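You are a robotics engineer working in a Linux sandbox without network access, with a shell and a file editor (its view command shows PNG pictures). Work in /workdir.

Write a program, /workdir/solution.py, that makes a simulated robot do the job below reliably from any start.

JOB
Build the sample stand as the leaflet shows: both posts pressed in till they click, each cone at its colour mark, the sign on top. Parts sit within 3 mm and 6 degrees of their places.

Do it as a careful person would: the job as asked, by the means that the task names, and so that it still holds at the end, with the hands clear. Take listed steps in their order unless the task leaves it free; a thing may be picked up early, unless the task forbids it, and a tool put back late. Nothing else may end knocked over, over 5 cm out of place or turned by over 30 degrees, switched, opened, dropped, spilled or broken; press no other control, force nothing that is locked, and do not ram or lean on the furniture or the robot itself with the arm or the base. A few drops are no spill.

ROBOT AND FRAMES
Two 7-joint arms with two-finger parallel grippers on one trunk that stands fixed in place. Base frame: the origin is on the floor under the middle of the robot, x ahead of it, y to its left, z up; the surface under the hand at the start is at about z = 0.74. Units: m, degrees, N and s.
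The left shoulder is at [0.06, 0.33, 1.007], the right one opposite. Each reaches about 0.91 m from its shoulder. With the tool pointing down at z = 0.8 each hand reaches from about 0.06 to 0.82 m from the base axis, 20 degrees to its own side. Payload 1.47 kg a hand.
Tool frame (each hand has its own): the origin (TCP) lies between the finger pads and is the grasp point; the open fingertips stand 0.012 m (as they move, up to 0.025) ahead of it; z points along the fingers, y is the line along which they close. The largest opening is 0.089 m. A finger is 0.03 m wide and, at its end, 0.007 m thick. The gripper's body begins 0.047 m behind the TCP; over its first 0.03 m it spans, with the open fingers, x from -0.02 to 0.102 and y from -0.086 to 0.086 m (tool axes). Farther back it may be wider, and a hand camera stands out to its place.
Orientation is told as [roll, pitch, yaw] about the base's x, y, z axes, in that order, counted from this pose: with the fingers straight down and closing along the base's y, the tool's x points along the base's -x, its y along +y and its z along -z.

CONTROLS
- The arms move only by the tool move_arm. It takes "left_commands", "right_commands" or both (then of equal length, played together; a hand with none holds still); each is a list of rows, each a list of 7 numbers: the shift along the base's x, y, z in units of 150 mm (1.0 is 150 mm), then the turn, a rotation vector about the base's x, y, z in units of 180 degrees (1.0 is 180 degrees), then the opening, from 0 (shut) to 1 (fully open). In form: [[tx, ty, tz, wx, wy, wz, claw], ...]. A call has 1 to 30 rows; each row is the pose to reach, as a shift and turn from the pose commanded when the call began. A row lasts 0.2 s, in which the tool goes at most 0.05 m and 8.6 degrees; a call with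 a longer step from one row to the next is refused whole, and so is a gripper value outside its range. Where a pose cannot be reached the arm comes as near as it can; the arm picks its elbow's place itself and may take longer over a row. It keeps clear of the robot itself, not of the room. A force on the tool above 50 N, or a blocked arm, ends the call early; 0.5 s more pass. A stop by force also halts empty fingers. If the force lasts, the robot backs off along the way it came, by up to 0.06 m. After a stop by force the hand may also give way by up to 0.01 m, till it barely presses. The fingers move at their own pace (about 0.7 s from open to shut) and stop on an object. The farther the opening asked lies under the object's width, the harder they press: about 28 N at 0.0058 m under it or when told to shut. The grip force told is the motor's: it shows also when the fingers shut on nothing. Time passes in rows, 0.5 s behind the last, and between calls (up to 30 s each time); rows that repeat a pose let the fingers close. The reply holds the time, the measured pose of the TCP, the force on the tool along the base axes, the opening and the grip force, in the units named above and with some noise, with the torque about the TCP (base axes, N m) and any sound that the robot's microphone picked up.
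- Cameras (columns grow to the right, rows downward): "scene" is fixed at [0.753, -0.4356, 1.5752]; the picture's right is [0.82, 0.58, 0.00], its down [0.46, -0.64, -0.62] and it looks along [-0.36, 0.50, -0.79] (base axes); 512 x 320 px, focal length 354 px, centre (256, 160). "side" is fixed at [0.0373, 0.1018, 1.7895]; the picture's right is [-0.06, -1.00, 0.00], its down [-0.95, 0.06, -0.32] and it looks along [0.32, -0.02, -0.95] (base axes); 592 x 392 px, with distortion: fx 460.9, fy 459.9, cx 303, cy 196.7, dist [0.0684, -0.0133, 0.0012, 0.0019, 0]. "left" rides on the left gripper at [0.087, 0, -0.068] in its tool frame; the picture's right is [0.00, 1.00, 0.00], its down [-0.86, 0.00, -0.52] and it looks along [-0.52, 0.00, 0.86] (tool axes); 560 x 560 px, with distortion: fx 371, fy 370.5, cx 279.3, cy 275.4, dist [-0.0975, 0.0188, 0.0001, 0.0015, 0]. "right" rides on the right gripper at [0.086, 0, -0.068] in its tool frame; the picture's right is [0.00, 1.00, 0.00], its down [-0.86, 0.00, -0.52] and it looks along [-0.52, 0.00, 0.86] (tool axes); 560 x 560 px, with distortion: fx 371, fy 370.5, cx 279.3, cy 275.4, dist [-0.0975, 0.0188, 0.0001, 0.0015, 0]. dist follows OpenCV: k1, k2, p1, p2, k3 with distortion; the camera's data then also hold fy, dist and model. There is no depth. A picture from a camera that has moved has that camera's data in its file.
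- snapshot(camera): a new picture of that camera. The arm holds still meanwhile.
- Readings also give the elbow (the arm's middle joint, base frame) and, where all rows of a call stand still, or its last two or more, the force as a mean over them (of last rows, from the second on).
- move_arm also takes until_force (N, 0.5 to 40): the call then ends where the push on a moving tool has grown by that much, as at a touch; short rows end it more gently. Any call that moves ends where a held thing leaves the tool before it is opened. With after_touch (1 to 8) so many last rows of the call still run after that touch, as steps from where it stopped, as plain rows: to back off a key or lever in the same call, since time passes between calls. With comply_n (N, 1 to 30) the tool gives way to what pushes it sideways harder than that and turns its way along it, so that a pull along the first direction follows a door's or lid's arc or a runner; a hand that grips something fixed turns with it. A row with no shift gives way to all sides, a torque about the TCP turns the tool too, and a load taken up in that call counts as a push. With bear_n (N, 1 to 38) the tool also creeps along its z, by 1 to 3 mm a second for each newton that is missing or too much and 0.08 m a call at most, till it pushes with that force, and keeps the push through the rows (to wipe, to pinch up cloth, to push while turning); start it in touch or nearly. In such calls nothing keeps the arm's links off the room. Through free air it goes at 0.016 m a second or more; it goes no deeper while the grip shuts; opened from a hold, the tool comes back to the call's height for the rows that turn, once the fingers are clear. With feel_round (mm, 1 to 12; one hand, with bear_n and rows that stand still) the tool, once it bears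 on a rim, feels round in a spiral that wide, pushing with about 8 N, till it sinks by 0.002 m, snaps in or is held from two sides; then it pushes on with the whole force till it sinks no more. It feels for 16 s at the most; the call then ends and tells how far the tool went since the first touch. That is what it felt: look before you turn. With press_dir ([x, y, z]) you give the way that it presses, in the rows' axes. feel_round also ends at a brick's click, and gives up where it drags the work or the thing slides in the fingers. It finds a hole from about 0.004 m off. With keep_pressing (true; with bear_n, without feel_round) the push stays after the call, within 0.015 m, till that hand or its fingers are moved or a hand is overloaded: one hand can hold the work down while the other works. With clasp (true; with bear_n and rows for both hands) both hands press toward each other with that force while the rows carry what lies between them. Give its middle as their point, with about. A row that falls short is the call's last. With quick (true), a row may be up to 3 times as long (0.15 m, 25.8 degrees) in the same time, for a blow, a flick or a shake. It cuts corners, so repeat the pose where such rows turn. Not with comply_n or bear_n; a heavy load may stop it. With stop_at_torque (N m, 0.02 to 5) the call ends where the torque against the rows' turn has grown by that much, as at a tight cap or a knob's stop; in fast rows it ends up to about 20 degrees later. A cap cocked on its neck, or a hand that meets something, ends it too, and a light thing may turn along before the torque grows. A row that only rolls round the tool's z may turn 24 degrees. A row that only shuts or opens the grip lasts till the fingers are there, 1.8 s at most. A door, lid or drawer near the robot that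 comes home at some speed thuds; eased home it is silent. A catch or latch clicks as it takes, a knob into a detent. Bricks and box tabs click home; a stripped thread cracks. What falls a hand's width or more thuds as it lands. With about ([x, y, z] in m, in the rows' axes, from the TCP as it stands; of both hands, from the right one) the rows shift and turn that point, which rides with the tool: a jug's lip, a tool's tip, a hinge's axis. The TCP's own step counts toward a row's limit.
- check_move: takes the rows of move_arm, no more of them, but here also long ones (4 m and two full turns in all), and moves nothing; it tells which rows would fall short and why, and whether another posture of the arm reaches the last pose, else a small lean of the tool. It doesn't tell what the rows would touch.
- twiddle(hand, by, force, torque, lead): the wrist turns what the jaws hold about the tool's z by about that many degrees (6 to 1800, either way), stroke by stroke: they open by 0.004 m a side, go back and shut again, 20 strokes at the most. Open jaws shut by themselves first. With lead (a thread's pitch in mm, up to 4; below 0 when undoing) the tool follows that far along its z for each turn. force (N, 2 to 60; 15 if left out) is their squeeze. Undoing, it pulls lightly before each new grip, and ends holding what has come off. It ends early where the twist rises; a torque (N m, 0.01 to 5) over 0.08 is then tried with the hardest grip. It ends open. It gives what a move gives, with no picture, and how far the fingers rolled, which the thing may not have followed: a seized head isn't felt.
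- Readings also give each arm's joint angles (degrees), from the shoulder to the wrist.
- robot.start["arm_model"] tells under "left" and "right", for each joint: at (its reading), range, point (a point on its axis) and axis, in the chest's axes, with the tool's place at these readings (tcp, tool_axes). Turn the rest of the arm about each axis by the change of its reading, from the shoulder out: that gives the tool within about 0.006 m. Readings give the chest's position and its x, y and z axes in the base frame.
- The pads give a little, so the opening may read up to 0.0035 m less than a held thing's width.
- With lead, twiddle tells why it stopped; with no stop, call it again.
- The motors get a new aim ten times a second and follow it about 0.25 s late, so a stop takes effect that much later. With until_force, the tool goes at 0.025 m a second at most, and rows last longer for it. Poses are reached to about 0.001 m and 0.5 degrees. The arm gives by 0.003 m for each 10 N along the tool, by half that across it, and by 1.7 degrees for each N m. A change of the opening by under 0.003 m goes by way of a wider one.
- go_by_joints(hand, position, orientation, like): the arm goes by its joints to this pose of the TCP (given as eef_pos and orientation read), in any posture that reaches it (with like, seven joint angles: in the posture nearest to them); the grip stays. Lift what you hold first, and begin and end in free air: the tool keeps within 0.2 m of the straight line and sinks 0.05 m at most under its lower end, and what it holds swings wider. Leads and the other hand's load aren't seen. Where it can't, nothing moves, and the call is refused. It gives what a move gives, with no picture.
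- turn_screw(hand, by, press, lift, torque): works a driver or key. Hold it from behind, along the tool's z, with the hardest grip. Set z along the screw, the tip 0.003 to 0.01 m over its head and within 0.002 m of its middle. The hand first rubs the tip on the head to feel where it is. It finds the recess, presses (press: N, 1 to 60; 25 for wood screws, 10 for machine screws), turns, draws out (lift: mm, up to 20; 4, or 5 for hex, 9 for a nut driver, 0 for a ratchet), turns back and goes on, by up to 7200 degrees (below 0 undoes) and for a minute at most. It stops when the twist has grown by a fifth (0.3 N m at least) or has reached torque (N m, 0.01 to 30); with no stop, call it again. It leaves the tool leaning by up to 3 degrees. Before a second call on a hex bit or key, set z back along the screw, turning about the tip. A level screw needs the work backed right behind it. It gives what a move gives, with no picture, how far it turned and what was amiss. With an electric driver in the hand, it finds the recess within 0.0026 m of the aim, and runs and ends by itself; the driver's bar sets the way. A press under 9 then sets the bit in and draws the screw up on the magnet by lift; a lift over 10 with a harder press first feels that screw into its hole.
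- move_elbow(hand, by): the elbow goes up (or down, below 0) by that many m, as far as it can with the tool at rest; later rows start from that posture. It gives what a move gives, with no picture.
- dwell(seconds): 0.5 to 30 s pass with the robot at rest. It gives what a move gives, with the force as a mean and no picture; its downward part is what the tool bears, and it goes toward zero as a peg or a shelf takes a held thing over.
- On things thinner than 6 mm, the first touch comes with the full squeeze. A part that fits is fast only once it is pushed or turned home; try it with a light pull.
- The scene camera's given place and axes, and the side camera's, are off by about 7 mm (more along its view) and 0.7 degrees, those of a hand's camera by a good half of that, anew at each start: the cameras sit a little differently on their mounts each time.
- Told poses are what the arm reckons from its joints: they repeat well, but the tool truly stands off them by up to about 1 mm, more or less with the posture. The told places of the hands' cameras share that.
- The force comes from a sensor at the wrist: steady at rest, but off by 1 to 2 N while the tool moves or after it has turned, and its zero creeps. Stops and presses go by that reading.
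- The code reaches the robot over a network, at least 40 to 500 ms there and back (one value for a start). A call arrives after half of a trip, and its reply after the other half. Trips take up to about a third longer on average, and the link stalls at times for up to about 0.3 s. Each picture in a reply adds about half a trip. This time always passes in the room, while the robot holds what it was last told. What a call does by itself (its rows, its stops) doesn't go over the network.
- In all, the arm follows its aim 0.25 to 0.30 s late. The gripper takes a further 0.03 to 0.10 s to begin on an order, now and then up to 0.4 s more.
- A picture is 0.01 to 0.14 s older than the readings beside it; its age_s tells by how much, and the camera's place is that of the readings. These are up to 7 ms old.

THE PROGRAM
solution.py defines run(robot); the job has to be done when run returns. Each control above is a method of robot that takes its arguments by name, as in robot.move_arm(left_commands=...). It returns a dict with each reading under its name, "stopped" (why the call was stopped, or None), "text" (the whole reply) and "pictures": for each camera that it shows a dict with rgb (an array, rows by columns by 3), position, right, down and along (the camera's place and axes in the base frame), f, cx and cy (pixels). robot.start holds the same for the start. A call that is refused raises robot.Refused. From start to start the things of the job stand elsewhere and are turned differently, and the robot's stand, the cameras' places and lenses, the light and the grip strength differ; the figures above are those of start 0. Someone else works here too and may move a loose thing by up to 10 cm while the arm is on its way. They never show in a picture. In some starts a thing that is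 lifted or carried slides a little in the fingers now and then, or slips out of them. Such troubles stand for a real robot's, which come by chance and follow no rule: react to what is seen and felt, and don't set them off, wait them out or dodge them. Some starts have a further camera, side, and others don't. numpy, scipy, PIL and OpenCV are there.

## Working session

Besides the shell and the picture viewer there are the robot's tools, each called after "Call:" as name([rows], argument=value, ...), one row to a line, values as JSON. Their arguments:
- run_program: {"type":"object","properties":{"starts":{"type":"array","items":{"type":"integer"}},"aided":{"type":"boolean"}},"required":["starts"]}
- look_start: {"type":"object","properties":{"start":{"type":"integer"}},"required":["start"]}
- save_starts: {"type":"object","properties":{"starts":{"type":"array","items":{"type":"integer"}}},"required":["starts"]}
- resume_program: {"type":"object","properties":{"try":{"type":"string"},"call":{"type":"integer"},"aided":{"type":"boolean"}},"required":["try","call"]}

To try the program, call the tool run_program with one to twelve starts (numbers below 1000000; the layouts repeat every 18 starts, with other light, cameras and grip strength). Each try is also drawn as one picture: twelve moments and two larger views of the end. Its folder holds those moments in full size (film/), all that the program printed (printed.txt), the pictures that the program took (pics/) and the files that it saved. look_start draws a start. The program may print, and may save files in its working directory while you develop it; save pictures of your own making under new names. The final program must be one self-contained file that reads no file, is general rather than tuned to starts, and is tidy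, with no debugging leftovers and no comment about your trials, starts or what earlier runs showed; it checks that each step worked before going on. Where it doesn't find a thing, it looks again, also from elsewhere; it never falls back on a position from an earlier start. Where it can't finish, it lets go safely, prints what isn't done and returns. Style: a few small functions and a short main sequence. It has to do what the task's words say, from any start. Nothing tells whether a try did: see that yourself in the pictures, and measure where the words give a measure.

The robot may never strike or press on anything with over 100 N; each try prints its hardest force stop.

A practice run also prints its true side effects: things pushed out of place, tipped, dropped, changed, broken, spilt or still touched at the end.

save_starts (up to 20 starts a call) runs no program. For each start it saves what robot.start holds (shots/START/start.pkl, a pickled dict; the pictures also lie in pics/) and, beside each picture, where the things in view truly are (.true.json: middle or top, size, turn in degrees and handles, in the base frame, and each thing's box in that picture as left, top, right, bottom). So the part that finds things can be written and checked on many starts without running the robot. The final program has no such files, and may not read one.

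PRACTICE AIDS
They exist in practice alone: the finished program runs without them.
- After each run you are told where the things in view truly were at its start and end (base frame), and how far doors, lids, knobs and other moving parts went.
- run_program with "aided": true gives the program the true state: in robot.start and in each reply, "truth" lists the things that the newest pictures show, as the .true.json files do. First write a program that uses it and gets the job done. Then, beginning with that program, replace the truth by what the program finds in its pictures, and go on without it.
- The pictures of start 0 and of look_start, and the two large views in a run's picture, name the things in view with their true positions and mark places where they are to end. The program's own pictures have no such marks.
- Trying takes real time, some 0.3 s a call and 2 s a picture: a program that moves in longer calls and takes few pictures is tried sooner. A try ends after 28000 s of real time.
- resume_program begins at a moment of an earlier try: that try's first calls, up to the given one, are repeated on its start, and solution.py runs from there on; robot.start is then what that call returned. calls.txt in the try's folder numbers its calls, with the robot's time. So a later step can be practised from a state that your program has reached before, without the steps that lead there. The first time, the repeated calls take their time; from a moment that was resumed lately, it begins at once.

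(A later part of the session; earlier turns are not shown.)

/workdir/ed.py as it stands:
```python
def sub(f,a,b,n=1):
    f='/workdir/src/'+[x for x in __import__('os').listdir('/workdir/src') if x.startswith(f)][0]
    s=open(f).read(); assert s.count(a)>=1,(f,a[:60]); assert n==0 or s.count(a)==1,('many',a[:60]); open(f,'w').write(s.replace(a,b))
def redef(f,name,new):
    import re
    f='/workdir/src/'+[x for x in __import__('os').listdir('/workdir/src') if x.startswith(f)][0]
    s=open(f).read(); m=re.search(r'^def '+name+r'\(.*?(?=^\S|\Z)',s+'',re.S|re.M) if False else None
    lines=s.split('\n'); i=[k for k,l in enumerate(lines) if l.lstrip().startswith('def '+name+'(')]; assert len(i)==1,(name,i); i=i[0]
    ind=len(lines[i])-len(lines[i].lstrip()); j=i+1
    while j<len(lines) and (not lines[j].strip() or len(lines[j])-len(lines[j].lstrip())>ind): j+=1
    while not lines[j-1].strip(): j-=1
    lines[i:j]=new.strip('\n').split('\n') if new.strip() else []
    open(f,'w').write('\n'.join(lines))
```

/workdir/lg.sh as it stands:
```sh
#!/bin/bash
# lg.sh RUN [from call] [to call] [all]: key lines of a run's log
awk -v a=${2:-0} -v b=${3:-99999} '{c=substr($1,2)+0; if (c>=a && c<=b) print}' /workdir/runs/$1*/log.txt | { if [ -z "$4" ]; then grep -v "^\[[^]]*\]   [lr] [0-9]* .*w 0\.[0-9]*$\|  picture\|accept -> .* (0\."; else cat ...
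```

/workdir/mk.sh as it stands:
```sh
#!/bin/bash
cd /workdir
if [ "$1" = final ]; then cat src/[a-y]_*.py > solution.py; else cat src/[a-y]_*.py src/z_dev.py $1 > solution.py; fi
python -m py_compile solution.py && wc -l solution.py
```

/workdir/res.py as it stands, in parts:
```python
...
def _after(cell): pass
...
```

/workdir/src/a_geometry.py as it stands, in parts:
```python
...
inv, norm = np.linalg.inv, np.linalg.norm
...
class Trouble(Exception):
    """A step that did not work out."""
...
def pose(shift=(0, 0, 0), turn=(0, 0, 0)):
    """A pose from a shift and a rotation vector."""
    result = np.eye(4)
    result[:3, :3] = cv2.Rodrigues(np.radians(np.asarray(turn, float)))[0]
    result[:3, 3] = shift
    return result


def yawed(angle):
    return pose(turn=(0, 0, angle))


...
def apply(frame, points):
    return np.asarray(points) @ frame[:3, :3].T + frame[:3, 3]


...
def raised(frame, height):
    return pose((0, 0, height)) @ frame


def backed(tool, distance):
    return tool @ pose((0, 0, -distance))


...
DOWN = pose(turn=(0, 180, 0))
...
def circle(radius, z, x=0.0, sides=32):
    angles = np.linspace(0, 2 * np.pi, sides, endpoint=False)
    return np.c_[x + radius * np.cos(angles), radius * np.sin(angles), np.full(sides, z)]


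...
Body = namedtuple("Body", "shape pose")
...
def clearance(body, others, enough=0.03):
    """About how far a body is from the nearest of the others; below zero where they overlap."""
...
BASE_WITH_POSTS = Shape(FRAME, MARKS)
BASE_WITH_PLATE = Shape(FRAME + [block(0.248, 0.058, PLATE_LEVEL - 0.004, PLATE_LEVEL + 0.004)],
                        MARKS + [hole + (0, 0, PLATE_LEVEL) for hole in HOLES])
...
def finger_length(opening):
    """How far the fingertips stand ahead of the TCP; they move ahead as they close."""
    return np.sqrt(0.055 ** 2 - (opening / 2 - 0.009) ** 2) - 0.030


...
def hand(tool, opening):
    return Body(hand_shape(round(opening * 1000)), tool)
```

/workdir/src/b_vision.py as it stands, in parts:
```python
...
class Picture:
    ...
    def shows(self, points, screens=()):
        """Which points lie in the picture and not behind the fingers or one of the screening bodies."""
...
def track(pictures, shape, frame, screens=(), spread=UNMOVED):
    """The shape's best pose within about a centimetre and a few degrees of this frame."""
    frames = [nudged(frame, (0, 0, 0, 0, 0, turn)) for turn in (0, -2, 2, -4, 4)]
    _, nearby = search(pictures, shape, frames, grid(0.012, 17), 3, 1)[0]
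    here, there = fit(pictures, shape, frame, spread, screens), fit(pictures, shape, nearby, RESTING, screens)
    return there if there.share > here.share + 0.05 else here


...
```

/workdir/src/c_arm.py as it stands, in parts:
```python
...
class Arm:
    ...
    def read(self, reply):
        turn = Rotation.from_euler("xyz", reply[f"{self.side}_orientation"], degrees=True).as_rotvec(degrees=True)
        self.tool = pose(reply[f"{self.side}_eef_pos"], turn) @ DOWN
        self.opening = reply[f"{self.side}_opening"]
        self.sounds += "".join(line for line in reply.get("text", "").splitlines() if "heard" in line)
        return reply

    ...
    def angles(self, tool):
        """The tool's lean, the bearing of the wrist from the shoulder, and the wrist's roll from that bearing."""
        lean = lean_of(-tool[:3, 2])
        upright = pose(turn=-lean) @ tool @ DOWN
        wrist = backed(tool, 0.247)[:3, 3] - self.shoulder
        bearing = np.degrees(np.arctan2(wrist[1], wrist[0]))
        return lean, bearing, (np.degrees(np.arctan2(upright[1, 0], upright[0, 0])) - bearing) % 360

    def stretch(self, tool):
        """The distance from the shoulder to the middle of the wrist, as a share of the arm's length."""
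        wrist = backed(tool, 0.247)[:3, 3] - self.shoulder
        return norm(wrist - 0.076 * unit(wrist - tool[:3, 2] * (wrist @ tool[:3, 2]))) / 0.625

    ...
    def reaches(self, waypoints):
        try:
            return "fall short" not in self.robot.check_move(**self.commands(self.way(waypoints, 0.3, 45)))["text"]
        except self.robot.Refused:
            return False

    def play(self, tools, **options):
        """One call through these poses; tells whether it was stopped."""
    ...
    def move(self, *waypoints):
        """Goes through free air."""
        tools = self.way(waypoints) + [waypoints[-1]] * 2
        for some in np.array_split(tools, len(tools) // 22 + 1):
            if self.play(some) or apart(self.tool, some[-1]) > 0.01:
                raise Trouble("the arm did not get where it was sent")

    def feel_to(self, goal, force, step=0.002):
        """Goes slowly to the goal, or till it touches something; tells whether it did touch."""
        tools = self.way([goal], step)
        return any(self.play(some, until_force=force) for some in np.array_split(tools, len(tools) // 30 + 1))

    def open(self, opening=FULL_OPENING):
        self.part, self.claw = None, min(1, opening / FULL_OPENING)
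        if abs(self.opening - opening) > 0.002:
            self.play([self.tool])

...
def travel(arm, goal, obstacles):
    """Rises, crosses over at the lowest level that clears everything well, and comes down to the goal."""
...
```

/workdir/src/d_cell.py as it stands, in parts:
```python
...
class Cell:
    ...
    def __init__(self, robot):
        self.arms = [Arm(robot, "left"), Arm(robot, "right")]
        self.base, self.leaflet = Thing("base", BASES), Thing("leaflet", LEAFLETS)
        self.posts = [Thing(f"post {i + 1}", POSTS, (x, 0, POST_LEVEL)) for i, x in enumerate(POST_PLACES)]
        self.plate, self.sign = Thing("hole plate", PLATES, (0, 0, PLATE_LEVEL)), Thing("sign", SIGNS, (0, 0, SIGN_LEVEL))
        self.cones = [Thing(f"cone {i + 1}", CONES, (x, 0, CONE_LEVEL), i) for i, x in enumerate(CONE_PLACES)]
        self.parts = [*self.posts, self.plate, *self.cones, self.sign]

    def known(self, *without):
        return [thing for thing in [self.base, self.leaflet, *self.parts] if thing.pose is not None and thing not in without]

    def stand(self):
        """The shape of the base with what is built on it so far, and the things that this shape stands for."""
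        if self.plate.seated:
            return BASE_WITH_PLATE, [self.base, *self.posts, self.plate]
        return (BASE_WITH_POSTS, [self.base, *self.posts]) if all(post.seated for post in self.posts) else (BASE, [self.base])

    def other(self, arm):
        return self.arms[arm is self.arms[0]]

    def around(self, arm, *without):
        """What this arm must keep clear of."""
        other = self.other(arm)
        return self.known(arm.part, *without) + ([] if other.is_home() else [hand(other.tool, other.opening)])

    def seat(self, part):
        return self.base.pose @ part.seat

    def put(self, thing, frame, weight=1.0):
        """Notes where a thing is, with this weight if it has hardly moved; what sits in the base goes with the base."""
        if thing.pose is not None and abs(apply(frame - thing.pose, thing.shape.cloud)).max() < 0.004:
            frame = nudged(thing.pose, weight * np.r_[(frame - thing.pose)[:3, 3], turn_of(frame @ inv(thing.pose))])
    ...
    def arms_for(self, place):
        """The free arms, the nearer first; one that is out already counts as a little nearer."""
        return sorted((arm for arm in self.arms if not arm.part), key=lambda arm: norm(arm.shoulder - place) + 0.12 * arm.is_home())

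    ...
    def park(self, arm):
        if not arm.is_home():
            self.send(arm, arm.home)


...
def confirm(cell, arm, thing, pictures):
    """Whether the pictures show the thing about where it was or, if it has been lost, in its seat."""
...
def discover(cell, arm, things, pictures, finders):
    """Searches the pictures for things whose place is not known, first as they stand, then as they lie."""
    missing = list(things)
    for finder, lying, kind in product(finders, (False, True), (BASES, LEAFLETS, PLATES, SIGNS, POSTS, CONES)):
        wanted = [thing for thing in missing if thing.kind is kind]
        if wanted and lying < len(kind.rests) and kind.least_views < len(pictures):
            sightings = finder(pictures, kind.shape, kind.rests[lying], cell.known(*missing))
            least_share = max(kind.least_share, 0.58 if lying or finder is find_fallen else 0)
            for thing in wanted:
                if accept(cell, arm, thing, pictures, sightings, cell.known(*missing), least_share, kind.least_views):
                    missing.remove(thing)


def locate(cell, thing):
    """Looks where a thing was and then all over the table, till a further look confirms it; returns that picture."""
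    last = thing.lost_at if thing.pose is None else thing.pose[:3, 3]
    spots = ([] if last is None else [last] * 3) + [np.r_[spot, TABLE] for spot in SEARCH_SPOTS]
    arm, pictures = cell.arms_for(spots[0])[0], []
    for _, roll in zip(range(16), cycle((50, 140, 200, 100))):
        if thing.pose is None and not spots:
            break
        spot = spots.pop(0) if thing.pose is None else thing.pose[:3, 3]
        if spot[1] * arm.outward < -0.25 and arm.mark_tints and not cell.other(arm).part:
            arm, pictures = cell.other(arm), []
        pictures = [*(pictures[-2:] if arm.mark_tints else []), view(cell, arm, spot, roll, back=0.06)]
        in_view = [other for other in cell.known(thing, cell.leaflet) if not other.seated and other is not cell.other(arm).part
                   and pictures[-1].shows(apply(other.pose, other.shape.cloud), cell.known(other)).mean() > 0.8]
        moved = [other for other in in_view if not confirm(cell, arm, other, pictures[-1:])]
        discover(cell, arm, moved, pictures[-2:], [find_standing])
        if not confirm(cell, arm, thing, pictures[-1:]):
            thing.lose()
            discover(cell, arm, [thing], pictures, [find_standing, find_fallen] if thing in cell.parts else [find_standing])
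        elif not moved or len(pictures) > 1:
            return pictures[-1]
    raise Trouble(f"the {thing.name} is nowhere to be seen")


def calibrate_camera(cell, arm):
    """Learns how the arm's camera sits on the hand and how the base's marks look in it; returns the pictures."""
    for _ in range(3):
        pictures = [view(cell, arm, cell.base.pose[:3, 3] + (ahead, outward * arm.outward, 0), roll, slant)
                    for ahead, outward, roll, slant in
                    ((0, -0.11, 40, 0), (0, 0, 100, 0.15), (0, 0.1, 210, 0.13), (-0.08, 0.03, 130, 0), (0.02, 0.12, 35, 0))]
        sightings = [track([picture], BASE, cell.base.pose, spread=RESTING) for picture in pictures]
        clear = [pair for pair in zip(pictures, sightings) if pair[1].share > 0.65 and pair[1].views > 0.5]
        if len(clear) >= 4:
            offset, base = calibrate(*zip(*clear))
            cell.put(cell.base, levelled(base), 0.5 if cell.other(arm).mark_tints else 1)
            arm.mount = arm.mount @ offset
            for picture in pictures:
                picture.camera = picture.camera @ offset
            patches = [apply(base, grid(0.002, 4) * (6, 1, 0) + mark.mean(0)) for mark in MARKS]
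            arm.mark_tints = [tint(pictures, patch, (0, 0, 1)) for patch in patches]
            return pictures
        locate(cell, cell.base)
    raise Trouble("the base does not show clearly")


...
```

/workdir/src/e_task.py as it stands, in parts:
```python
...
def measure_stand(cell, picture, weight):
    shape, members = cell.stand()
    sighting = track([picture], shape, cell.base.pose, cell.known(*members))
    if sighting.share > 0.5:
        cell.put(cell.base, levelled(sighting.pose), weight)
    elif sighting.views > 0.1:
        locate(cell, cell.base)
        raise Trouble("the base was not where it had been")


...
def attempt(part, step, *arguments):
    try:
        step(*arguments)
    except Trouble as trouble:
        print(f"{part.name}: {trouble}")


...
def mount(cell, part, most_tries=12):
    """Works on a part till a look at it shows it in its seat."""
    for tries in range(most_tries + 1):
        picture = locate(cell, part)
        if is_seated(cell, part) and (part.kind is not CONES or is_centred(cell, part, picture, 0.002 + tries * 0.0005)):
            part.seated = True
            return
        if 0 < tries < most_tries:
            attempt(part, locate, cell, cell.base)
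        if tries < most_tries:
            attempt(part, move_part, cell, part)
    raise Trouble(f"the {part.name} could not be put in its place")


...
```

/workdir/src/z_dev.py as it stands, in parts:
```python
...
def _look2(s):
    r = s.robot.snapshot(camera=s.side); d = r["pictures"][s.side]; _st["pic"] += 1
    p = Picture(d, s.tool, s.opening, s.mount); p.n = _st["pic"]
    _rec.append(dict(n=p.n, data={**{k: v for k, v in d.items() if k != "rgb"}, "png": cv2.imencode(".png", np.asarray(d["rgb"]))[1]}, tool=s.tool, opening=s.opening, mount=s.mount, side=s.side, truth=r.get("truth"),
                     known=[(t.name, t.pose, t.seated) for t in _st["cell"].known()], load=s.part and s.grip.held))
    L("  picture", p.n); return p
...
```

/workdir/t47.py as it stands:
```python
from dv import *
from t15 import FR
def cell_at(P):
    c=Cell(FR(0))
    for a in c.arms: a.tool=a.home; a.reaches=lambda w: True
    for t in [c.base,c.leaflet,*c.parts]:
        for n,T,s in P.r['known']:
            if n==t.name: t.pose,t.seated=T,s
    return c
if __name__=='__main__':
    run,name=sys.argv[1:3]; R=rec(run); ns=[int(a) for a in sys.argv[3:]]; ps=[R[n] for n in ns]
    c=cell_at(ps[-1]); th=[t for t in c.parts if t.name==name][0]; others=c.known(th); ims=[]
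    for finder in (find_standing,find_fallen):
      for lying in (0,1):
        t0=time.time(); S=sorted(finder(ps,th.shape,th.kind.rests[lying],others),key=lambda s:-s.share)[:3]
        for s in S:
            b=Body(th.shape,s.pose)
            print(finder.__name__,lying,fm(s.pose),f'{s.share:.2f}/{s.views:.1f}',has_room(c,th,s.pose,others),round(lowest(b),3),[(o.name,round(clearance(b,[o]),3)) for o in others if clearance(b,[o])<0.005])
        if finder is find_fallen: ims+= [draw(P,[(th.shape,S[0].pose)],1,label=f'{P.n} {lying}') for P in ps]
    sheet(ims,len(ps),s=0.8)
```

Call:
resume_program(try="024_start27", call=82)

```text
start 27: the program ran to its end; ended at 679 s after 218 calls; force stops 0; side effects: none; picture: runs/025_start27/film.png
truly, at the start (base frame, m): white hole plate middle [0.29, 0.06, 0.768], turned -90.0 degrees; red sample cone middle [0.5, -0.456, 0.761], turned -163.0 degrees; cream sample cone middle [0.344, -0.283, 0.802], turned -71.0 degrees; green sample cone middle [0.546, -0.264, 0.802], turned -121.0 degrees; header sign middle [0.29, -0.23, 0.778], turned -90.0 degrees; wooden post middle [0.405, 0.11, 0.835], turned -90.0 degrees; wooden post middle [0.495, 0.11, 0.835], turned -90.0 degrees; slate stand base middle [0.435, -0.08, 0.762], turned -90.0 degrees; sample kit board middle [0.405, -0.08, 0.754], turned -90.0 degrees; stand leaflet middle [0.733, -0.07, 0.873], turned -95.0 degrees
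truly, at the end (base frame, m): white hole plate middle [0.434, -0.079, 0.821], turned -90.0 degrees; red sample cone middle [0.435, -0.017, 0.822], turned -171.0 degrees; cream sample cone middle [0.434, -0.078, 0.822], turned -42.0 degrees; green sample cone middle [0.434, -0.14, 0.822], turned -123.0 degrees; header sign middle [0.434, -0.079, 0.933], turned -90.0 degrees; wooden post middle [0.435, 0.028, 0.84], turned -139.0 degrees; wooden post middle [0.435, -0.188, 0.84], turned -121.0 degrees; blue tape gun middle [0.399, 0.529, 0.769], turned 10.0 degrees; address label middle [0.58, 0.665, 0.815], turned -90.0 degrees
The stand is built.
calls 218 pictures 50 clock 678.6 cpu 38
```

```bash
cd /workdir && W=190 ./lg.sh 025_start27 0 45 all | grep -v "accept\|track -> [BSC]\|picture" | head -70
```

```text
[0] mount =========== post 2
[1]   l 13  [0.3213, 0.0088, 1.0504] [-0.1, -0.1, 66.1] F [0.2, -0.1, -0.3] w 0.0888
[2]   l 12  [0.2728, 0.0196, 1.0499] [0.1, -0.2, 1.2] F [-1.2, 1.2, 1.1] w 0.0888
[3] track -> PLATE (0.2899,0.0600,0.7683) yaw90.1 share 0.84 views 1.0
[3] track -> POST (0.3326,0.0212,0.7624) tilt92.8 yaw91.3 share 0.77 views 0.9
[3] is_seated -> False [   7.2 -102.9  -77.4]
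[3] plan_pick -> None
[5]   l 16  [0.3317, 0.0893, 0.8666] [0.0, 0.5, 90.4] F [0.1, -0.6, -0.5] w 0.0888
[6]   l 1  [0.3317, 0.0892, 0.8668] [0.0, 0.5, 90.4] F [0.0, -0.4, -0.6] w 0.0
[7]   l 17 uf3 [0.3318, 0.0893, 0.8167] [0.0, 0.5, 90.4] F [0.1, 0.2, 0.2] w 0.0
[8]   l 17 uf3 [0.3318, 0.0891, 0.798] [0.2, 0.1, 90.4] F [-0.2, -0.4, 1.0] w 0.0 STOP 8 (left hand): the force on the tool changed 
[9]   l 17 {'bear_n': 4, 'comply_n': 12} [0.3723, 0.0895, 0.7886] [0.3, 0.1, 90.4] F [0.1, -0.3, -0.3] w 0.0
[10]   l 4  [0.3725, 0.0893, 0.8482] [0.3, 0.1, 90.4] F [0.1, -0.4, -0.3] w 0.0
[11]   l 16  [0.2725, 0.0198, 1.05] [-0.1, -0.2, 1.8] F [-1.7, 1.0, 1.0] w 0.0
[12]   l 1  [0.2726, 0.0199, 1.0499] [-0.1, -0.2, 1.8] F [-1.7, 1.0, 0.9] w 0.0888
[13] track -> PLATE (0.2900,0.0603,0.7684) yaw90.0 share 0.84 views 1.0
[13] track -> POST (0.3463,0.0216,0.7611) tilt92.8 yaw91.0 share 0.82 views 1.0
[13] is_seated -> False [  6.8 -89.1 -78.7]
[14]   l 9  [0.3755, -0.0818, 1.0502] [0.2, 0.1, 2.4] F [-1.4, 1.4, 1.3] w 0.0888
[15] track -> POST (0.3462,0.0217,0.7611) tilt92.8 yaw91.0 share 0.71 views 1.0
[15] track -> PLATE (0.2903,0.0603,0.7685) yaw90.0 share 0.99 views 0.8
[15] plan_pick -> None
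[17]   l 16  [0.3456, 0.0899, 0.8655] [-0.2, 0.3, 90.4] F [-0.1, -0.4, 0.0] w 0.0888
[18]   l 1  [0.3455, 0.0897, 0.8656] [-0.2, 0.3, 90.4] F [0.0, -0.3, -0.2] w 0.0
[19]   l 17 uf3 [0.3453, 0.0894, 0.8151] [-0.2, 0.3, 90.4] F [-0.2, 0.0, 0.3] w 0.0
[20]   l 17 uf3 [0.3453, 0.0901, 0.7981] [-0.1, 0.1, 90.7] F [0.2, 0.3, 1.0] w 0.0 STOP 8 (left hand): the force on the tool changed 
[21]   l 17 {'bear_n': 4, 'comply_n': 12} [0.3803, 0.07, 0.7839] [-0.1, 0.1, 90.7] F [0.3, -0.1, -0.6] w 0.0
[22]   l 4  [0.3802, 0.0701, 0.844] [-0.1, 0.1, 90.7] F [0.4, 0.1, -0.1] w 0.0
[23]   l 16  [0.2858, 0.0189, 1.0499] [0.1, -0.2, 3.0] F [-1.3, 1.5, 1.1] w 0.0
[24]   l 1  [0.2858, 0.0189, 1.0498] [0.1, -0.2, 3.1] F [-1.1, 1.5, 1.1] w 0.0888
[25] track -> PLATE (0.2902,0.0600,0.7683) yaw90.0 share 0.95 views 1.0
[25] track -> POST (0.3513,0.0214,0.7602) tilt92.8 yaw91.5 share 0.81 views 1.0
[25] is_seated -> False [  6.9 -84.2 -79.6]
[26]   l 8  [0.3764, -0.0825, 1.05] [0.2, 0.0, 2.6] F [-0.8, 1.5, 1.0] w 0.0888
[27] track -> POST (0.3507,0.0217,0.7602) tilt92.8 yaw91.4 share 0.74 views 1.0
[27] track -> PLATE (0.2901,0.0601,0.7684) yaw90.0 share 0.98 views 0.8
[28] plan_pick -> left grip 12 (0.3510,0.0028,0.7788) tilt0.2 yaw91.0
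[29]   l 16  [0.3505, 0.0036, 0.8391] [0.1, 0.3, 90.5] F [0.3, 0.0, 0.1] w 0.0888
[30]   l 1  [0.3506, 0.0036, 0.8392] [0.1, 0.3, 90.9] F [0.5, 0.1, 0.3] w 0.0304
[31] track -> POST (0.3504,0.0216,0.7624) tilt92.8 yaw91.7 share 0.84 views 1.0
[32]   l 2 uf5 [0.3513, 0.0027, 0.8357] [0.1, 0.3, 90.9] F [-0.3, -0.1, -0.2] w 0.0304
[33]   l 15 uf4 [0.3502, 0.0029, 0.7783] [-0.3, 0.0, 90.9] F [-0.1, -0.2, 0.0] w 0.0304
[34] track -> POST (0.3504,0.0217,0.7625) tilt92.8 yaw91.3 share 0.85 views 1.0
[35]   l 2 uf8 [0.3506, 0.0026, 0.7821] [0.1, 0.3, 90.9] F [-0.1, 0.1, 0.4] w 0.0304
[36]   l 1  [0.3505, 0.0028, 0.7819] [0.2, 0.3, 91.4] F [0.2, -0.3, 0.0] w 0.0128
[37]   l 4  [0.3503, 0.0027, 0.8216] [0.2, 0.3, 91.4] F [-0.2, 0.0, -0.2] w 0.0128
[38] track_held -> POST (0.3498,0.0214,0.8027) tilt92.6 yaw95.5 share 0.88 views 0.5 moved(tool) [ 0.2 -0.1  0.3] [0.  0.1 0. ]
[38] hand_over 
[40]   l 14  [0.4608, 0.0226, 0.89] [-0.4, 46.8, 64.6] F [-0.7, 0.8, -0.2] w 0.0128
[41] track_held -> POST (0.4606,0.0218,0.8631) tilt46.2 yaw-114.8 share 0.85 views 0.5 moved(tool) [-0.2  0.   0.2] [-0.  -0.2  0. ]
[43]   r 17  [0.4206, -0.0616, 0.9518] [46.2, -0.1, -25.3] F [0.3, 0.5, 0.2] w 0.0888
[44]   r 1  [0.4207, -0.0616, 0.9519] [46.2, -0.1, -25.3] F [0.1, 0.3, 0.0] w 0.0308
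[45] track -> POST (0.4609,0.0208,0.8631) tilt46.3 yaw-114.7 share 0.75 views 0.7
```

View /workdir/runs/025_start27/film.png

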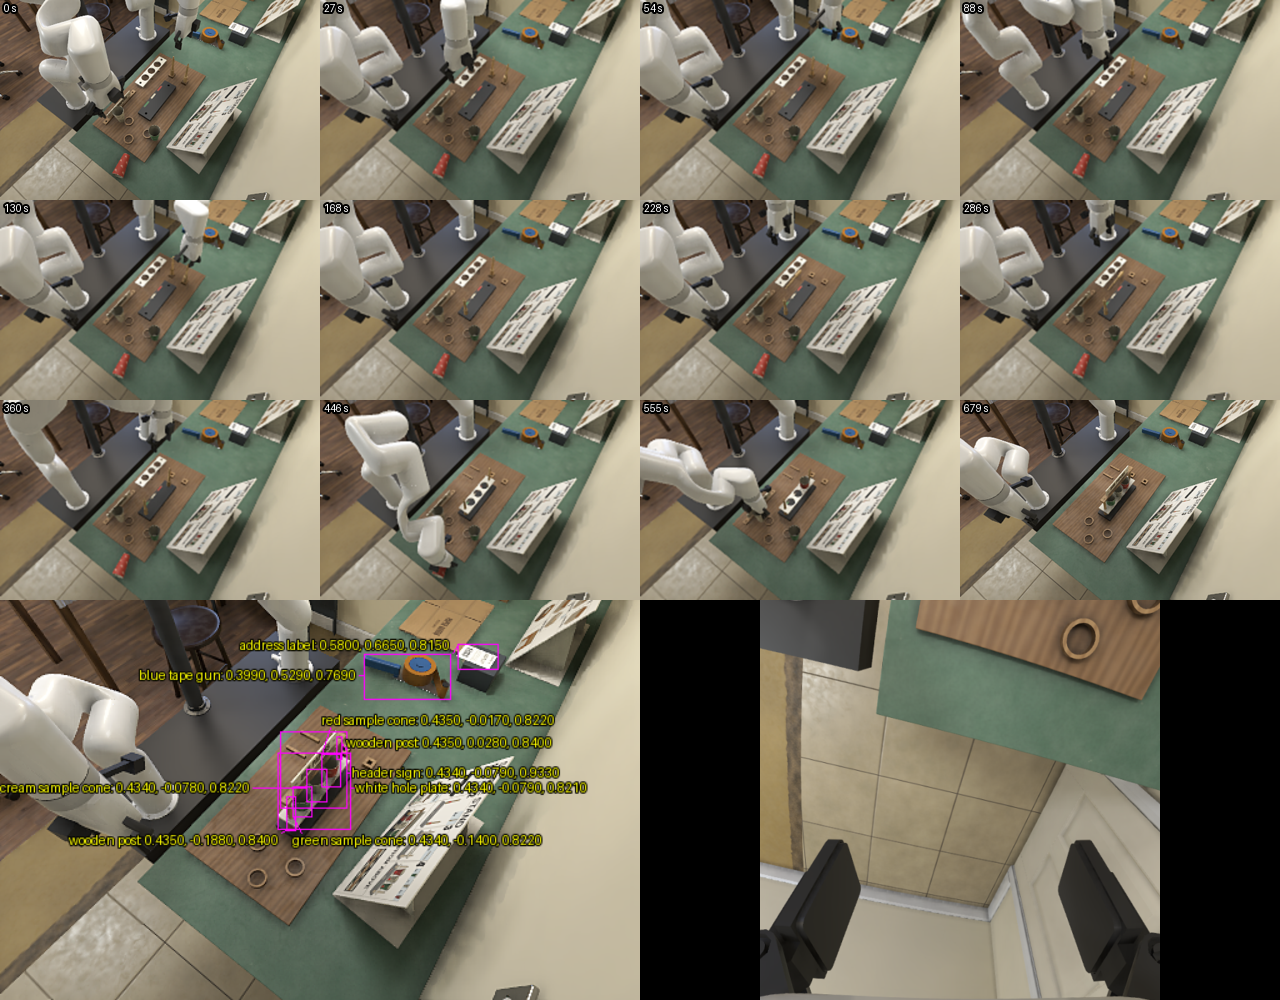

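```bash
cd /workdir && python res.py 024_start31 323
```

```text
1306 solution.py
picture 89 [('post 1', True), ('post 2', True), ('hole plate', True), ('cone 1', True), ('cone 2', True)]
```

Call:
resume_program(try="024_start31", call=323)

```text
start 31: the program ran to its end; ended at 921 s after 110 calls; force stops 0; side effects: none; picture: runs/026_start31/film.png
truly, at the start (base frame, m): white hole plate middle [0.34, 0.11, 0.768], turned -90.0 degrees; red sample cone middle [0.478, -0.376, 0.79], turned 76.0 degrees; cream sample cone middle [0.398, -0.28, 0.802], turned -104.0 degrees; green sample cone middle [0.616, -0.253, 0.802], turned -45.0 degrees; header sign middle [0.34, -0.18, 0.778], turned -90.0 degrees; wooden post middle [0.455, 0.16, 0.835], turned -90.0 degrees; wooden post middle [0.545, 0.16, 0.835], turned -90.0 degrees; blue tape gun middle [0.449, 0.579, 0.769], turned 10.0 degrees; address label middle [0.63, 0.715, 0.815], turned -90.0 degrees; slate stand base middle [0.485, -0.03, 0.762], turned -90.0 degrees; sample kit board middle [0.455, -0.03, 0.754], turned -90.0 degrees; label feeder middle [0.656, 0.715, 0.777], turned -90.0 degrees; order carton right bottom flap middle [0.345, 0.86, 0.744], turned to -0.0 degrees (shut 90.0, open 0.0); order carton right wall middle [0.43, 0.86, 0.744], turned to 2.0 degrees (shut 90.0, open 0.0)
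truly, at the end (base frame, m): white hole plate middle [0.484, -0.03, 0.821], turned -90.0 degrees; red sample cone middle [0.485, 0.032, 0.822], turned 95.0 degrees; cream sample cone middle [0.484, -0.03, 0.822], turned -84.0 degrees; green sample cone middle [0.486, -0.091, 0.822], turned 120.0 degrees; header sign middle [0.484, -0.03, 0.933], turned -90.0 degrees; wooden post middle [0.485, 0.078, 0.84], turned -85.0 degrees; wooden post middle [0.485, -0.138, 0.84], turned 70.0 degrees; blue tape gun middle [0.449, 0.579, 0.769], turned 10.0 degrees
truly, parts that move: order carton right bottom flap turns from 90 (shut) to 0 (open) degrees: -0 at the start, -0 to -0 on the way, -0 at the end; order carton right wall turns from 90 (shut) to 0 (open) degrees: 2 at the start, 2 to 2 on the way, 2 at the end
cone 3: the fingers met something on their way
cone 3: the fingers met something on their way
cone 3: the fingers met something on their way
The stand is built.
calls 110 pictures 29 clock 921.1 cpu 24
```

```bash
cd /workdir && python res.py 024_start26 245 'def _after(cell): cell.cones[1].lost_at = np.array([0.435,-0.03,0.9])'
```

```text
1306 solution.py
picture 69 [('post 1', True), ('post 2', True), ('hole plate', True), ('cone 1', True)]
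```

Call:
resume_program(try="024_start26", call=245)

```text
start 26: the program ran to its end; ended at 555 s after 1 calls; force stops 0; side effects: none; picture: runs/027_start26/film.png
truly, at the start (base frame, m): white hole plate middle [0.29, 0.11, 0.768], turned -90.0 degrees; red sample cone middle [0.478, -0.326, 0.802], turned 117.0 degrees; cream sample cone middle [0.385, -0.22, 0.802], turned -90.0 degrees; green sample cone middle [0.567, -0.23, 0.802], turned 143.0 degrees; header sign middle [0.304, -0.193, 0.778], turned -95.0 degrees; wooden post middle [0.405, 0.16, 0.835], turned -90.0 degrees; wooden post middle [0.495, 0.16, 0.835], turned -90.0 degrees; slate stand base middle [0.435, -0.03, 0.762], turned -90.0 degrees; sample kit board middle [0.405, -0.03, 0.754], turned -90.0 degrees; stand leaflet middle [0.755, -0.109, 0.873], turned -92.0 degrees
truly, at the end (base frame, m): white hole plate middle [0.435, -0.031, 0.821], turned -90.0 degrees; red sample cone middle [0.435, 0.031, 0.822], turned -47.0 degrees; cream sample cone middle [0.364, -0.045, 0.785], turned -120.0 degrees; green sample cone middle [0.567, -0.23, 0.802], turned 143.0 degrees; header sign middle [0.304, -0.193, 0.778], turned -95.0 degrees; wooden post middle [0.435, 0.078, 0.84], turned -100.0 degrees; wooden post middle [0.435, -0.138, 0.84], turned 29.0 degrees; blue tape gun middle [0.399, 0.579, 0.769], turned 10.0 degrees; address label middle [0.58, 0.715, 0.815], turned -90.0 degrees
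Stopped: 'NoneType' object is not subscriptable. Not in place: cone 2, cone 3, sign
calls 1 pictures 0 clock 554.5 cpu 1
```

```bash
cd /workdir && python res.py 024_start33 369 'def _after(cell): cell.sign.lost_at = np.array([0.435,0.02,0.97])'
```

```text
1306 solution.py
picture 104 [('post 1', True), ('post 2', True), ('hole plate', True), ('cone 1', True), ('cone 2', True), ('cone 3', True)]
```

Call:
resume_program(try="024_start33", call=369)

```text
start 33: the program ran to its end; ended at 1048 s after 23 calls; force stops 0; side effects: none; picture: runs/028_start33/film.png
truly, at the start (base frame, m): white hole plate middle [0.29, 0.16, 0.768], turned -90.0 degrees; red sample cone middle [0.445, -0.245, 0.802], turned -90.0 degrees; cream sample cone middle [0.385, -0.17, 0.802], turned -90.0 degrees; green sample cone middle [0.568, -0.169, 0.802], turned -56.0 degrees; header sign middle [0.29, -0.13, 0.778], turned -90.0 degrees; wooden post middle [0.405, 0.21, 0.835], turned -90.0 degrees; wooden post middle [0.495, 0.21, 0.835], turned -90.0 degrees; slate stand base middle [0.435, 0.02, 0.762], turned -90.0 degrees; sample kit board middle [0.405, 0.02, 0.754], turned -90.0 degrees; stand leaflet middle [0.758, 0.114, 0.873], turned -86.0 degrees; blue tape gun middle [0.399, 0.629, 0.769], turned 10.0 degrees
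truly, at the end (base frame, m): white hole plate middle [0.436, 0.019, 0.821], turned -90.0 degrees; red sample cone middle [0.436, 0.081, 0.822], turned 85.0 degrees; cream sample cone middle [0.435, 0.018, 0.822], turned -19.0 degrees; header sign middle [0.396, 0.02, 0.798], turned -90.0 degrees; wooden post middle [0.435, 0.128, 0.84], turned -89.0 degrees; wooden post middle [0.435, -0.088, 0.84], turned 110.0 degrees; blue tape gun middle [0.399, 0.629, 0.769], turned 10.0 degrees
sign: the fingers cannot get at it
             ~~~~~~~^^^^^^^^^^^^^^^^^^^^^^^^^^^^^^^^^
  File "solution.py", line 828, in confirm
    return accept(cell, arm, thing, pictures, [track(pictures, thing.shape, frame, others)], others, least_share, 0.3)
  File "solution.py", line 1250, in g
    try: r = f(*a, **k)
             ~^^^^^^^^^
  File "solution.py", line 813, in accept
    or not has_room(cell, thing, sighting.pose, others)):
           ~~~~~~~~^^^^^^^^^^^^^^^^^^^^^^^^^^^^^^^^^^^^
  File "solution.py", line 802, in has_room
    seats = [Body(part.shape, cell.seat(part)) for part in cell.parts if part.kind is thing.kind]
                              ~~~~~~~~~^^^^^^
  File "solution.py", line 737, in seat
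    return self.base.pose @ part.seat
           ~~~~~~~~~~~~~~~^~~~~~~~~~~
ValueError: matmul: Input operand 0 does not have enough dimensions (has 0, gufunc core with signature (n?,k),(k,m?)->(n?,m?) requires 1)

Stopped: matmul: Input operand 0 does not have enough dimensions (has 0, gufunc core with signature (n?,k),(k,m?)->(n?,m?) requires 1). Not in place: sign
calls 23 pictures 10 clock 1047.5 cpu 253
```

```bash
cd /workdir && W=190 ./lg.sh 028_start33 0 45 all | grep -v "track -> [C]" | head -70
```

```text
[0] mount =========== sign
[1]   r 16  [0.3756, 0.0268, 1.0504] [0.0, -0.2, -6.9] F [-0.1, 0.1, -0.1] w 0.0
[2]   r 1  [0.3756, 0.0268, 1.0505] [0.0, -0.3, -6.9] F [-0.1, 0.1, -0.1] w 0.0889
[3]   picture 1
[3] track -> SIGN (0.4344,0.0192,0.9333) yaw-89.7 share 0.18 views 0.9
[3] accept -> sign False of 0.18/0.9
[4]   r 17  [0.4426, 0.08, 1.0492] [0.1, 0.0, -97.2] F [-0.3, 0.1, -0.4] w 0.0889
[5]   picture 2
[5] track -> SIGN (0.4262,0.0253,0.9330) tilt0.1 yaw-93.8 share 0.23 views 1.0
[5] accept -> sign False of 0.23/1.0
[5] accept -> sign False of 0.46/1.1 0.38/1.2 0.29/1.2 0.20/1.8 0.18/1.8
[5] accept -> sign False of 0.23/2.0 0.20/1.9 0.20/1.8 0.19/1.7 0.17/1.8
[5] accept -> sign False of 0.90/0.4 0.56/1.0 0.37/1.9 0.36/1.4 0.35/1.8
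[5] accept -> sign (0.4252,-0.2946,0.8340) tilt123.0 yaw5.8 of 0.73/0.8 0.71/0.8 0.71/0.8 0.70/1.0 0.66/1.2
[6]   r 17  [0.483, -0.3097, 1.0501] [-0.1, 0.2, 165.6] F [-0.3, 0.3, -0.1] w 0.0889
[7]   picture 3
[7] track -> SIGN (0.4258,-0.2951,0.8340) tilt123.0 yaw5.8 share 0.10 views 1.0
[7] accept -> sign False of 0.10/1.0
[7] accept -> sign False of 0.24/2.6 0.24/2.6 0.23/2.8 0.23/2.7 0.23/1.5
[7] accept -> sign False of 0.33/2.4 0.31/2.3 0.28/2.7 0.24/2.6 0.17/2.2
[7] accept -> sign False of 0.73/0.6 0.72/0.3 0.44/0.6 0.33/2.0 0.33/2.0
[7] accept -> sign False of 0.30/1.9 0.29/2.1 0.26/1.9 0.26/1.9 0.25/1.9
[8]   r 12  [0.4364, -0.0892, 1.0503] [0.3, 0.0, -114.5] F [-0.2, 0.4, 0.0] w 0.0889
[9]   r 11  [0.4023, 0.0701, 1.0494] [-0.4, 0.2, -57.4] F [-0.2, 0.3, 0.2] w 0.0889
[10]   picture 4
[10] track -> SIGN (0.4347,0.0194,0.9334) yaw-89.9 share 0.19 views 1.0
[10] accept -> sign False of 0.19/1.0
[10] accept -> sign False of 0.23/2.9 0.21/3.0 0.20/2.6 0.19/2.5 0.17/2.8
[10] accept -> sign False of 0.33/2.6 0.32/2.8 0.23/2.3 0.23/2.9 0.22/2.8
[10] accept -> sign (0.3963,0.0193,0.7983) yaw90.2 of 0.84/1.7 0.37/1.8 0.37/1.8 0.35/3.0 0.35/3.0
[11]   r 12  [0.3367, 0.0234, 1.0512] [0.4, -0.2, -3.8] F [-0.3, 0.4, 0.5] w 0.0889
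[12]   picture 5
[12] track -> SIGN (0.3966,0.0191,0.7982) yaw90.4 share 0.86 views 1.0
[12] accept -> sign (0.3966,0.0191,0.7982) yaw90.4 of 0.86/1.0
[12] is_seated -> False [-1.000e-01 -3.800e+01 -1.352e+02]
[12] plan_pick -> None
[12] draw_out TROUBLE the fingers cannot get at it
[13]   r 5  [0.3366, 0.0231, 1.0497] [-0.1, 0.0, -3.8] F [-0.3, 0.5, 0.1] w 0.0889
[14]   picture 6
[14] track -> SIGN (0.3964,0.0188,0.7981) yaw90.4 share 0.86 views 1.0
[14] accept -> sign (0.3964,0.0188,0.7981) yaw90.4 of 0.86/1.0
[14] is_seated -> False [   0.2  -38.2 -135.3]
[15]   r 6  [0.375, 0.0267, 1.0505] [-0.3, 0.1, -6.9] F [-0.1, 0.2, 0.4] w 0.0889
[16]   picture 7
[16] track -> SIGN (0.3964,0.0188,0.7981) yaw90.4 share 0.84 views 1.0
[16] accept -> sign (0.3964,0.0188,0.7981) yaw90.4 of 0.84/1.0
[16] track -> BASE (0.4346,0.0190,0.7623) yaw-89.8 share 0.69 views 0.0
[16] accept -> base False of 0.69/0.0
[16] accept -> base False of 0.30/0.5 0.17/0.6 0.15/0.6 0.11/1.0 0.10/1.0
[17]   r 17  [0.4419, 0.0786, 1.0492] [0.0, -0.1, -97.2] F [-0.4, 0.2, 0.0] w 0.0889
[18]   picture 8
[18] accept -> base False of 0.32/1.1 0.29/1.8 0.25/1.9 0.25/1.6 0.25/1.5
[19]   r 12  [0.4893, 0.043, 1.0499] [0.1, 0.0, -156.9] F [-0.3, 0.3, 0.1] w 0.0889
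[20]   picture 9
[20] accept -> base False of 0.29/2.6 0.27/2.8 0.24/2.6 0.24/2.8 0.23/2.8
[21]   r 18  [0.4023, 0.0692, 1.0501] [0.2, 0.1, -57.1] F [-0.3, 0.3, 0.2] w 0.0889
[22]   picture 10
[22] track -> SIGN (0.3960,0.0190,0.7980) yaw90.3 share 0.88 views 1.0
[22] Traceback (most recent call last):
  File "solution.py", line 1277, in g
    try: return f(*a)
                ~^^^^
  File "solution.py", line 1250, in g
    try: r = f(*a, **k)
             ~^^^^^^^^^
  File "solution.py", line 1193, in mount
    attempt(part, locate, cell, cell.base)
    ~~~~~~~^^^^^^^^^^^^^^^^^^^^^^^^^^^^^^^
  File "solution.py", line 1166, in attempt
    step(*arguments)
```

```bash
cd /workdir && python - <<'E'
from ed import *
sub('d','''        self.parts = [*self.posts, self.plate, *self.cones, self.sign]
''','''        self.parts = [*self.posts, self.plate, *self.cones, self.sign]
        self.things = [self.base, self.leaflet, *self.parts]
''')
redef('d','known','''
    def known(self, *without):
        return [thing for thing in self.things
                if thing not in without and (self.base if thing.seated else thing).pose is not None]
''')
redef('d','stand','''
    def join(self, part):
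        """From now on the part goes with the base; the posts and the plate become part of its shape."""
        part.seated = True
        for shape, members in ((BASE_WITH_POSTS, self.posts), (BASE_WITH_PLATE, [self.plate])):
            if part is members[-1]:
                self.base.shape, self.things = shape, [thing for thing in self.things if thing not in members]
''')
redef('d','seat','''
    def seat(self, part):
        if self.base.pose is None:
            raise Trouble("the base is nowhere to be seen")
        return self.base.pose @ part.seat
''')
sub('d','''finder(pictures, kind.shape, kind.rests[lying]''','''finder(pictures, wanted[0].shape, kind.rests[lying]''')
sub('d','''        in_view = [other for other in cell.known(thing, cell.leaflet) if not other.seated and other is not cell.other(arm).part
                   and pictures[-1].shows(apply(other.pose, other.shape.cloud), cell.known(other)).mean() > 0.8]
        moved = [other for other in in_view if not confirm(cell, arm, other, pictures[-1:])]
        discover(cell, arm, moved, pictures[-2:], [find_standing])
''','''        steady = thing is cell.base or keep_track(cell, arm, thing, pictures)
''')
sub('d','''        elif not moved or len(pictures) > 1:''','''        elif steady or len(pictures) > 1:''')
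sub('d','''def locate(cell, thing):''','''def keep_track(cell, arm, besides, pictures):
    """Notes where the other loose things in the newest picture are; tells whether they are all where they were."""
    in_view = [thing for thing in cell.known(besides, cell.leaflet, cell.other(arm).part) if not thing.seated
               and pictures[-1].shows(apply(thing.pose, thing.shape.cloud), cell.known(thing)).mean() > 0.8]
    moved = [thing for thing in in_view if not confirm(cell, arm, thing, pictures[-1:])]
    discover(cell, arm, moved, pictures[-2:], [find_standing])
    return not moved


def locate(cell, thing):''')
sub('e','''    shape, members = cell.stand()
    sighting = track([picture], shape, cell.base.pose, cell.known(*members))''','''    sighting = track([picture], cell.base.shape, cell.base.pose, cell.known(cell.base))''')
sub('e','''    shape, members = cell.stand()
    seat = track([picture], shape, cell.base.pose, cell.known(*members)).pose @ cone.seat''','''    seat = track([picture], cell.base.shape, cell.base.pose, cell.known(cell.base)).pose @ cone.seat''')
sub('e','''            part.seated = True
            return
''','''            return cell.join(part)
''')
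sub('e','''            attempt(part, locate, cell, cell.base)''','''            locate(cell, cell.base)''')
redef('e','draw_out','''
def touches(cell, arm, part, shift):
    """Yields tool poses with the shut fingertips just over the part, from which they have room to draw it by this shift."""
    cloud = apply(part.pose, part.shape.cloud[part.shape.cloud[:, part.shape.long_axis].argsort()])
    tops = [piece[piece[:, 2].argmax()] for piece in np.array_split(cloud, 9)]
    heading = yawed(np.degrees(np.arctan2(shift[1], shift[0])))
    for lean, top, yaw in product((0, 30), sorted(tops, key=lambda top: norm(top - part.pose[:3, 3])), (0, 180, 90, 270)):
        tool = backed(pose(top + (0, 0, 0.012)) @ heading @ pose(turn=(0, lean, 0)) @ yawed(yaw) @ DOWN, finger_length(0))
        way = [raised(tool, 0.05), raised(tool, -0.01), pose(shift) @ tool]
        if (25 < arm.angles(tool)[2] < 335 and arm.stretch(tool) < 1
                and all(clearance(hand(at, 0), cell.known(part)) > 0.002 for at in way) and arm.reaches(way)):
            yield tool


def draw_out(cell, part):
    """Draws a part that the fingers cannot get round into the open, with the shut fingertips on top of it."""
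    shifts = sorted(circle(0.04, 0, sides=12), key=lambda shift: -sum(
        clearance(Body(part.shape, pose(share * shift) @ part.pose), cell.known(part)) for share in (0.25, 0.5, 1)))
    shift, part.drawn, part.blocked = shifts[part.drawn % 6], part.drawn + 1, []
    for arm in cell.arms_for(part.pose[:3, 3]):
        cell.park(cell.other(arm))
        for tool in touches(cell, arm, part, shift):
            travel(arm, raised(tool, 0.05), cell.around(arm))
            arm.open(0)
            if arm.feel_to(raised(tool, -0.02), 3, 0.003):
                arm.play([arm.tool] * 3 + arm.way([pose(shift) @ arm.tool], 0.003), bear_n=4, press_dir=[0, 0, -1], comply_n=12)
            return arm.move(raised(arm.tool, 0.06))
    raise Trouble("the fingers cannot get at it")
''')
sub('z','for t in _st["cell"].known()]','for t in [_st["cell"].base, _st["cell"].leaflet, *_st["cell"].parts] if t.pose is not None]')
s=open('res.py').read().replace('''    _after(cell)
def''','''    for t in cell.parts:
        if t.seated: cell.join(t)
    _after(cell)
    for t in cell.cones:
        if t.pose is None: t.pose = pose(t.lost_at)
def''');open('res.py','w').write(s)
s=open('t47.py').read().replace('''    return c
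''','''    for t in c.parts:
        if t.seated: c.join(t)
    return c
''');open('t47.py','w').write(s)
E
grep -n "stand()" src/*.py; python res.py 024_start33 369 'def _after(cell): cell.sign.pose = pose((0.3963,0.0193,0.7983),(0,0,90.2))'
```

```text
1328 solution.py
picture 104 [('post 1', True), ('post 2', True), ('hole plate', True), ('cone 1', True), ('cone 2', True), ('cone 3', True)]
```

Call:
resume_program(try="024_start33", call=369)

```text
start 33: the program ran to its end; ended at 991 s after 32 calls; force stops 0; side effects: none; picture: runs/029_start33/film.png
truly, at the start (base frame, m): white hole plate middle [0.29, 0.16, 0.768], turned -90.0 degrees; red sample cone middle [0.445, -0.245, 0.802], turned -90.0 degrees; cream sample cone middle [0.385, -0.17, 0.802], turned -90.0 degrees; green sample cone middle [0.568, -0.169, 0.802], turned -56.0 degrees; header sign middle [0.29, -0.13, 0.778], turned -90.0 degrees; wooden post middle [0.405, 0.21, 0.835], turned -90.0 degrees; wooden post middle [0.495, 0.21, 0.835], turned -90.0 degrees; slate stand base middle [0.435, 0.02, 0.762], turned -90.0 degrees; sample kit board middle [0.405, 0.02, 0.754], turned -90.0 degrees; stand leaflet middle [0.758, 0.114, 0.873], turned -86.0 degrees; blue tape gun middle [0.399, 0.629, 0.769], turned 10.0 degrees
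truly, at the end (base frame, m): white hole plate middle [0.436, 0.019, 0.821], turned -90.0 degrees; red sample cone middle [0.436, 0.081, 0.822], turned 85.0 degrees; cream sample cone middle [0.435, 0.018, 0.822], turned -18.0 degrees; green sample cone middle [0.436, -0.042, 0.822], turned -66.0 degrees; header sign middle [0.435, 0.021, 0.933], turned -90.0 degrees; wooden post middle [0.435, 0.128, 0.84], turned -89.0 degrees; wooden post middle [0.435, -0.088, 0.84], turned 110.0 degrees; blue tape gun middle [0.399, 0.629, 0.769], turned 10.0 degrees
The stand is built.
calls 32 pictures 9 clock 990.9 cpu 35
```

```bash
cd /workdir && W=190 ./lg.sh 029_start33 0 45 all | grep -v "track -> [C]\|picture\|accept" | head -60; python res.py 024_start26 245 'def _after(cell): cell.cones[1].lost_at = np.array([0.435,-0.03,0.9])'
```

```text
[0] mount =========== sign
[1]   r 16  [0.3366, 0.0242, 1.0506] [0.0, -0.2, -4.3] F [-0.1, 0.1, -0.7] w 0.0039
[2]   r 1  [0.3366, 0.0243, 1.0507] [0.0, -0.2, -4.3] F [0.0, 0.1, -0.1] w 0.0889 heard: thud
[3] track -> SIGN (0.4058,0.0197,0.7971) yaw90.1 share 0.33 views 0.7
[4]   r 16  [0.4004, 0.079, 1.0498] [-0.1, 0.0, -93.5] F [-0.3, 0.1, -0.4] w 0.0889
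[5] track -> SIGN (0.4422,0.0300,0.9334) tilt0.2 yaw-88.0 share 0.24 views 1.0
[6]   r 12  [0.4189, 0.0533, 1.0506] [0.0, 0.0, -150.9] F [-0.4, 0.0, 0.0] w 0.0889
[7] track -> SIGN (0.3661,0.0241,0.8603) tilt47.2 yaw-4.0 share 0.86 views 1.0
[7] is_seated -> False [ -5.2 -68.5 -73.1]
[8] plan_pick -> right grip 1 (0.3261,0.0270,0.8457) tilt27.2 yaw-4.1
[9]   r 14  [0.3531, 0.0407, 0.9686] [13.8, -5.7, -72.3] F [-0.2, 0.2, 0.1] w 0.0889
[10]   r 14  [0.2989, 0.0284, 0.8986] [-0.3, -27.1, -4.0] F [-0.2, 0.4, 0.2] w 0.0889
[11]   r 1  [0.2989, 0.0284, 0.8986] [-0.3, -27.1, -4.0] F [-0.2, 0.4, 0.2] w 0.0226
[12] track -> SIGN (0.3662,0.0243,0.8602) tilt47.2 yaw-3.9 share 0.76 views 1.0
[13]   r 3 uf5 [0.3014, 0.0291, 0.8947] [-0.3, -27.1, -4.0] F [0.0, -0.1, 0.0] w 0.0226
[14]   r 15 uf4 [0.3264, 0.0279, 0.8439] [-0.4, -27.6, -4.0] F [0.1, -0.1, 0.3] w 0.0226
[15] track -> SIGN (0.3679,0.0244,0.8604) tilt47.1 yaw-4.0 share 0.77 views 0.6
[16]   r 2 uf8 [0.3282, 0.0271, 0.8466] [-0.2, -27.1, -4.1] F [0.2, 0.2, -0.1] w 0.0226
[17]   r 1  [0.328, 0.0271, 0.8464] [-0.2, -27.1, -4.0] F [-0.1, 0.1, -0.1] w 0.0039
[18]   r 4  [0.3275, 0.027, 0.8867] [-0.1, -27.1, -3.7] F [0.1, 0.1, -0.8] w 0.0039
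[19] track_held -> SIGN (0.3676,0.0245,0.9009) tilt47.1 yaw-3.6 share 0.76 views 0.3 moved(tool) [ 0.2  0.1 -0.2] [ 0.  0. -0.]
[21]   r 21  [0.355, 0.0567, 0.9874] [0.1, 20.2, -89.9] F [0.0, -0.3, -0.9] w 0.0039
[22] track_held -> SIGN (0.3553,0.0201,0.9634) tilt4.4 yaw-89.8 share 0.89 views 0.3 moved(tool) [-0.5  0.1  4.2] [ 0.1  4.2 -0.1]
[22] track -> BASE_WITH_PLATE (0.4347,0.0191,0.7625) yaw-89.9 share 0.81 views 0.4
[22] measure_stand -> (0.4347,0.0192,0.7624) yaw-89.9
[23]   r 5  [0.4343, 0.0572, 0.988] [-0.2, 15.8, -90.3] F [-0.1, 0.0, -0.8] w 0.0039
[24] track_held -> SIGN (0.4342,0.0188,0.9668) tilt0.4 yaw-90.2 share 0.91 views 0.3 moved(tool) [-0.  -0.   0.1] [-0.   0.4  0.1]
[25]   r 3  [0.4341, 0.0578, 0.9736] [0.1, 15.1, -89.7] F [0.2, -0.1, -0.6] w 0.0039
[25] insert goal (0.4345,0.0577,0.9544) tilt15.4 yaw-89.9 off [-0.4  0.1 19.2] [-0.33 -0.08  0.22]
[26]   r 13 uf4 [0.4342, 0.0584, 0.9532] [0.1, 15.4, -89.6] F [-0.3, -0.2, 0.3] w 0.0039 STOP 13 (right hand): the force on the tool change
[26] insert -> True off [-0.3  0.7 -1.2] [-0.03 -0.08  0.32]
[27]   r 1  [0.434, 0.0575, 0.9531] [0.1, 15.4, -89.6] F [-0.3, -0.1, 0.3] w 0.016
[28]   r 4  [0.4342, 0.0444, 1.0014] [0.1, 15.4, -89.6] F [0.0, -0.1, -0.3] w 0.016
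[29]   r 18  [0.3748, 0.0271, 1.0501] [0.2, -0.1, -7.5] F [-0.1, 0.2, 0.1] w 0.016
[30]   r 1  [0.3748, 0.0271, 1.05] [0.2, -0.1, -7.1] F [0.0, 0.2, -0.2] w 0.0889
[31] track -> SIGN (0.4355,0.0202,0.9325) tilt0.1 yaw-89.5 share 0.84 views 0.9
[31] is_seated -> True [-1.   0.8 -1. ]
[32]   r 19  [0.3205, -0.4704, 1.0798] [-0.1, 0.2, -75.0] F [-0.1, 0.0, -0.1] w 0.0889
1328 solution.py
picture 69 [('post 1', True), ('post 2', True), ('hole plate', True), ('cone 1', True)]
```

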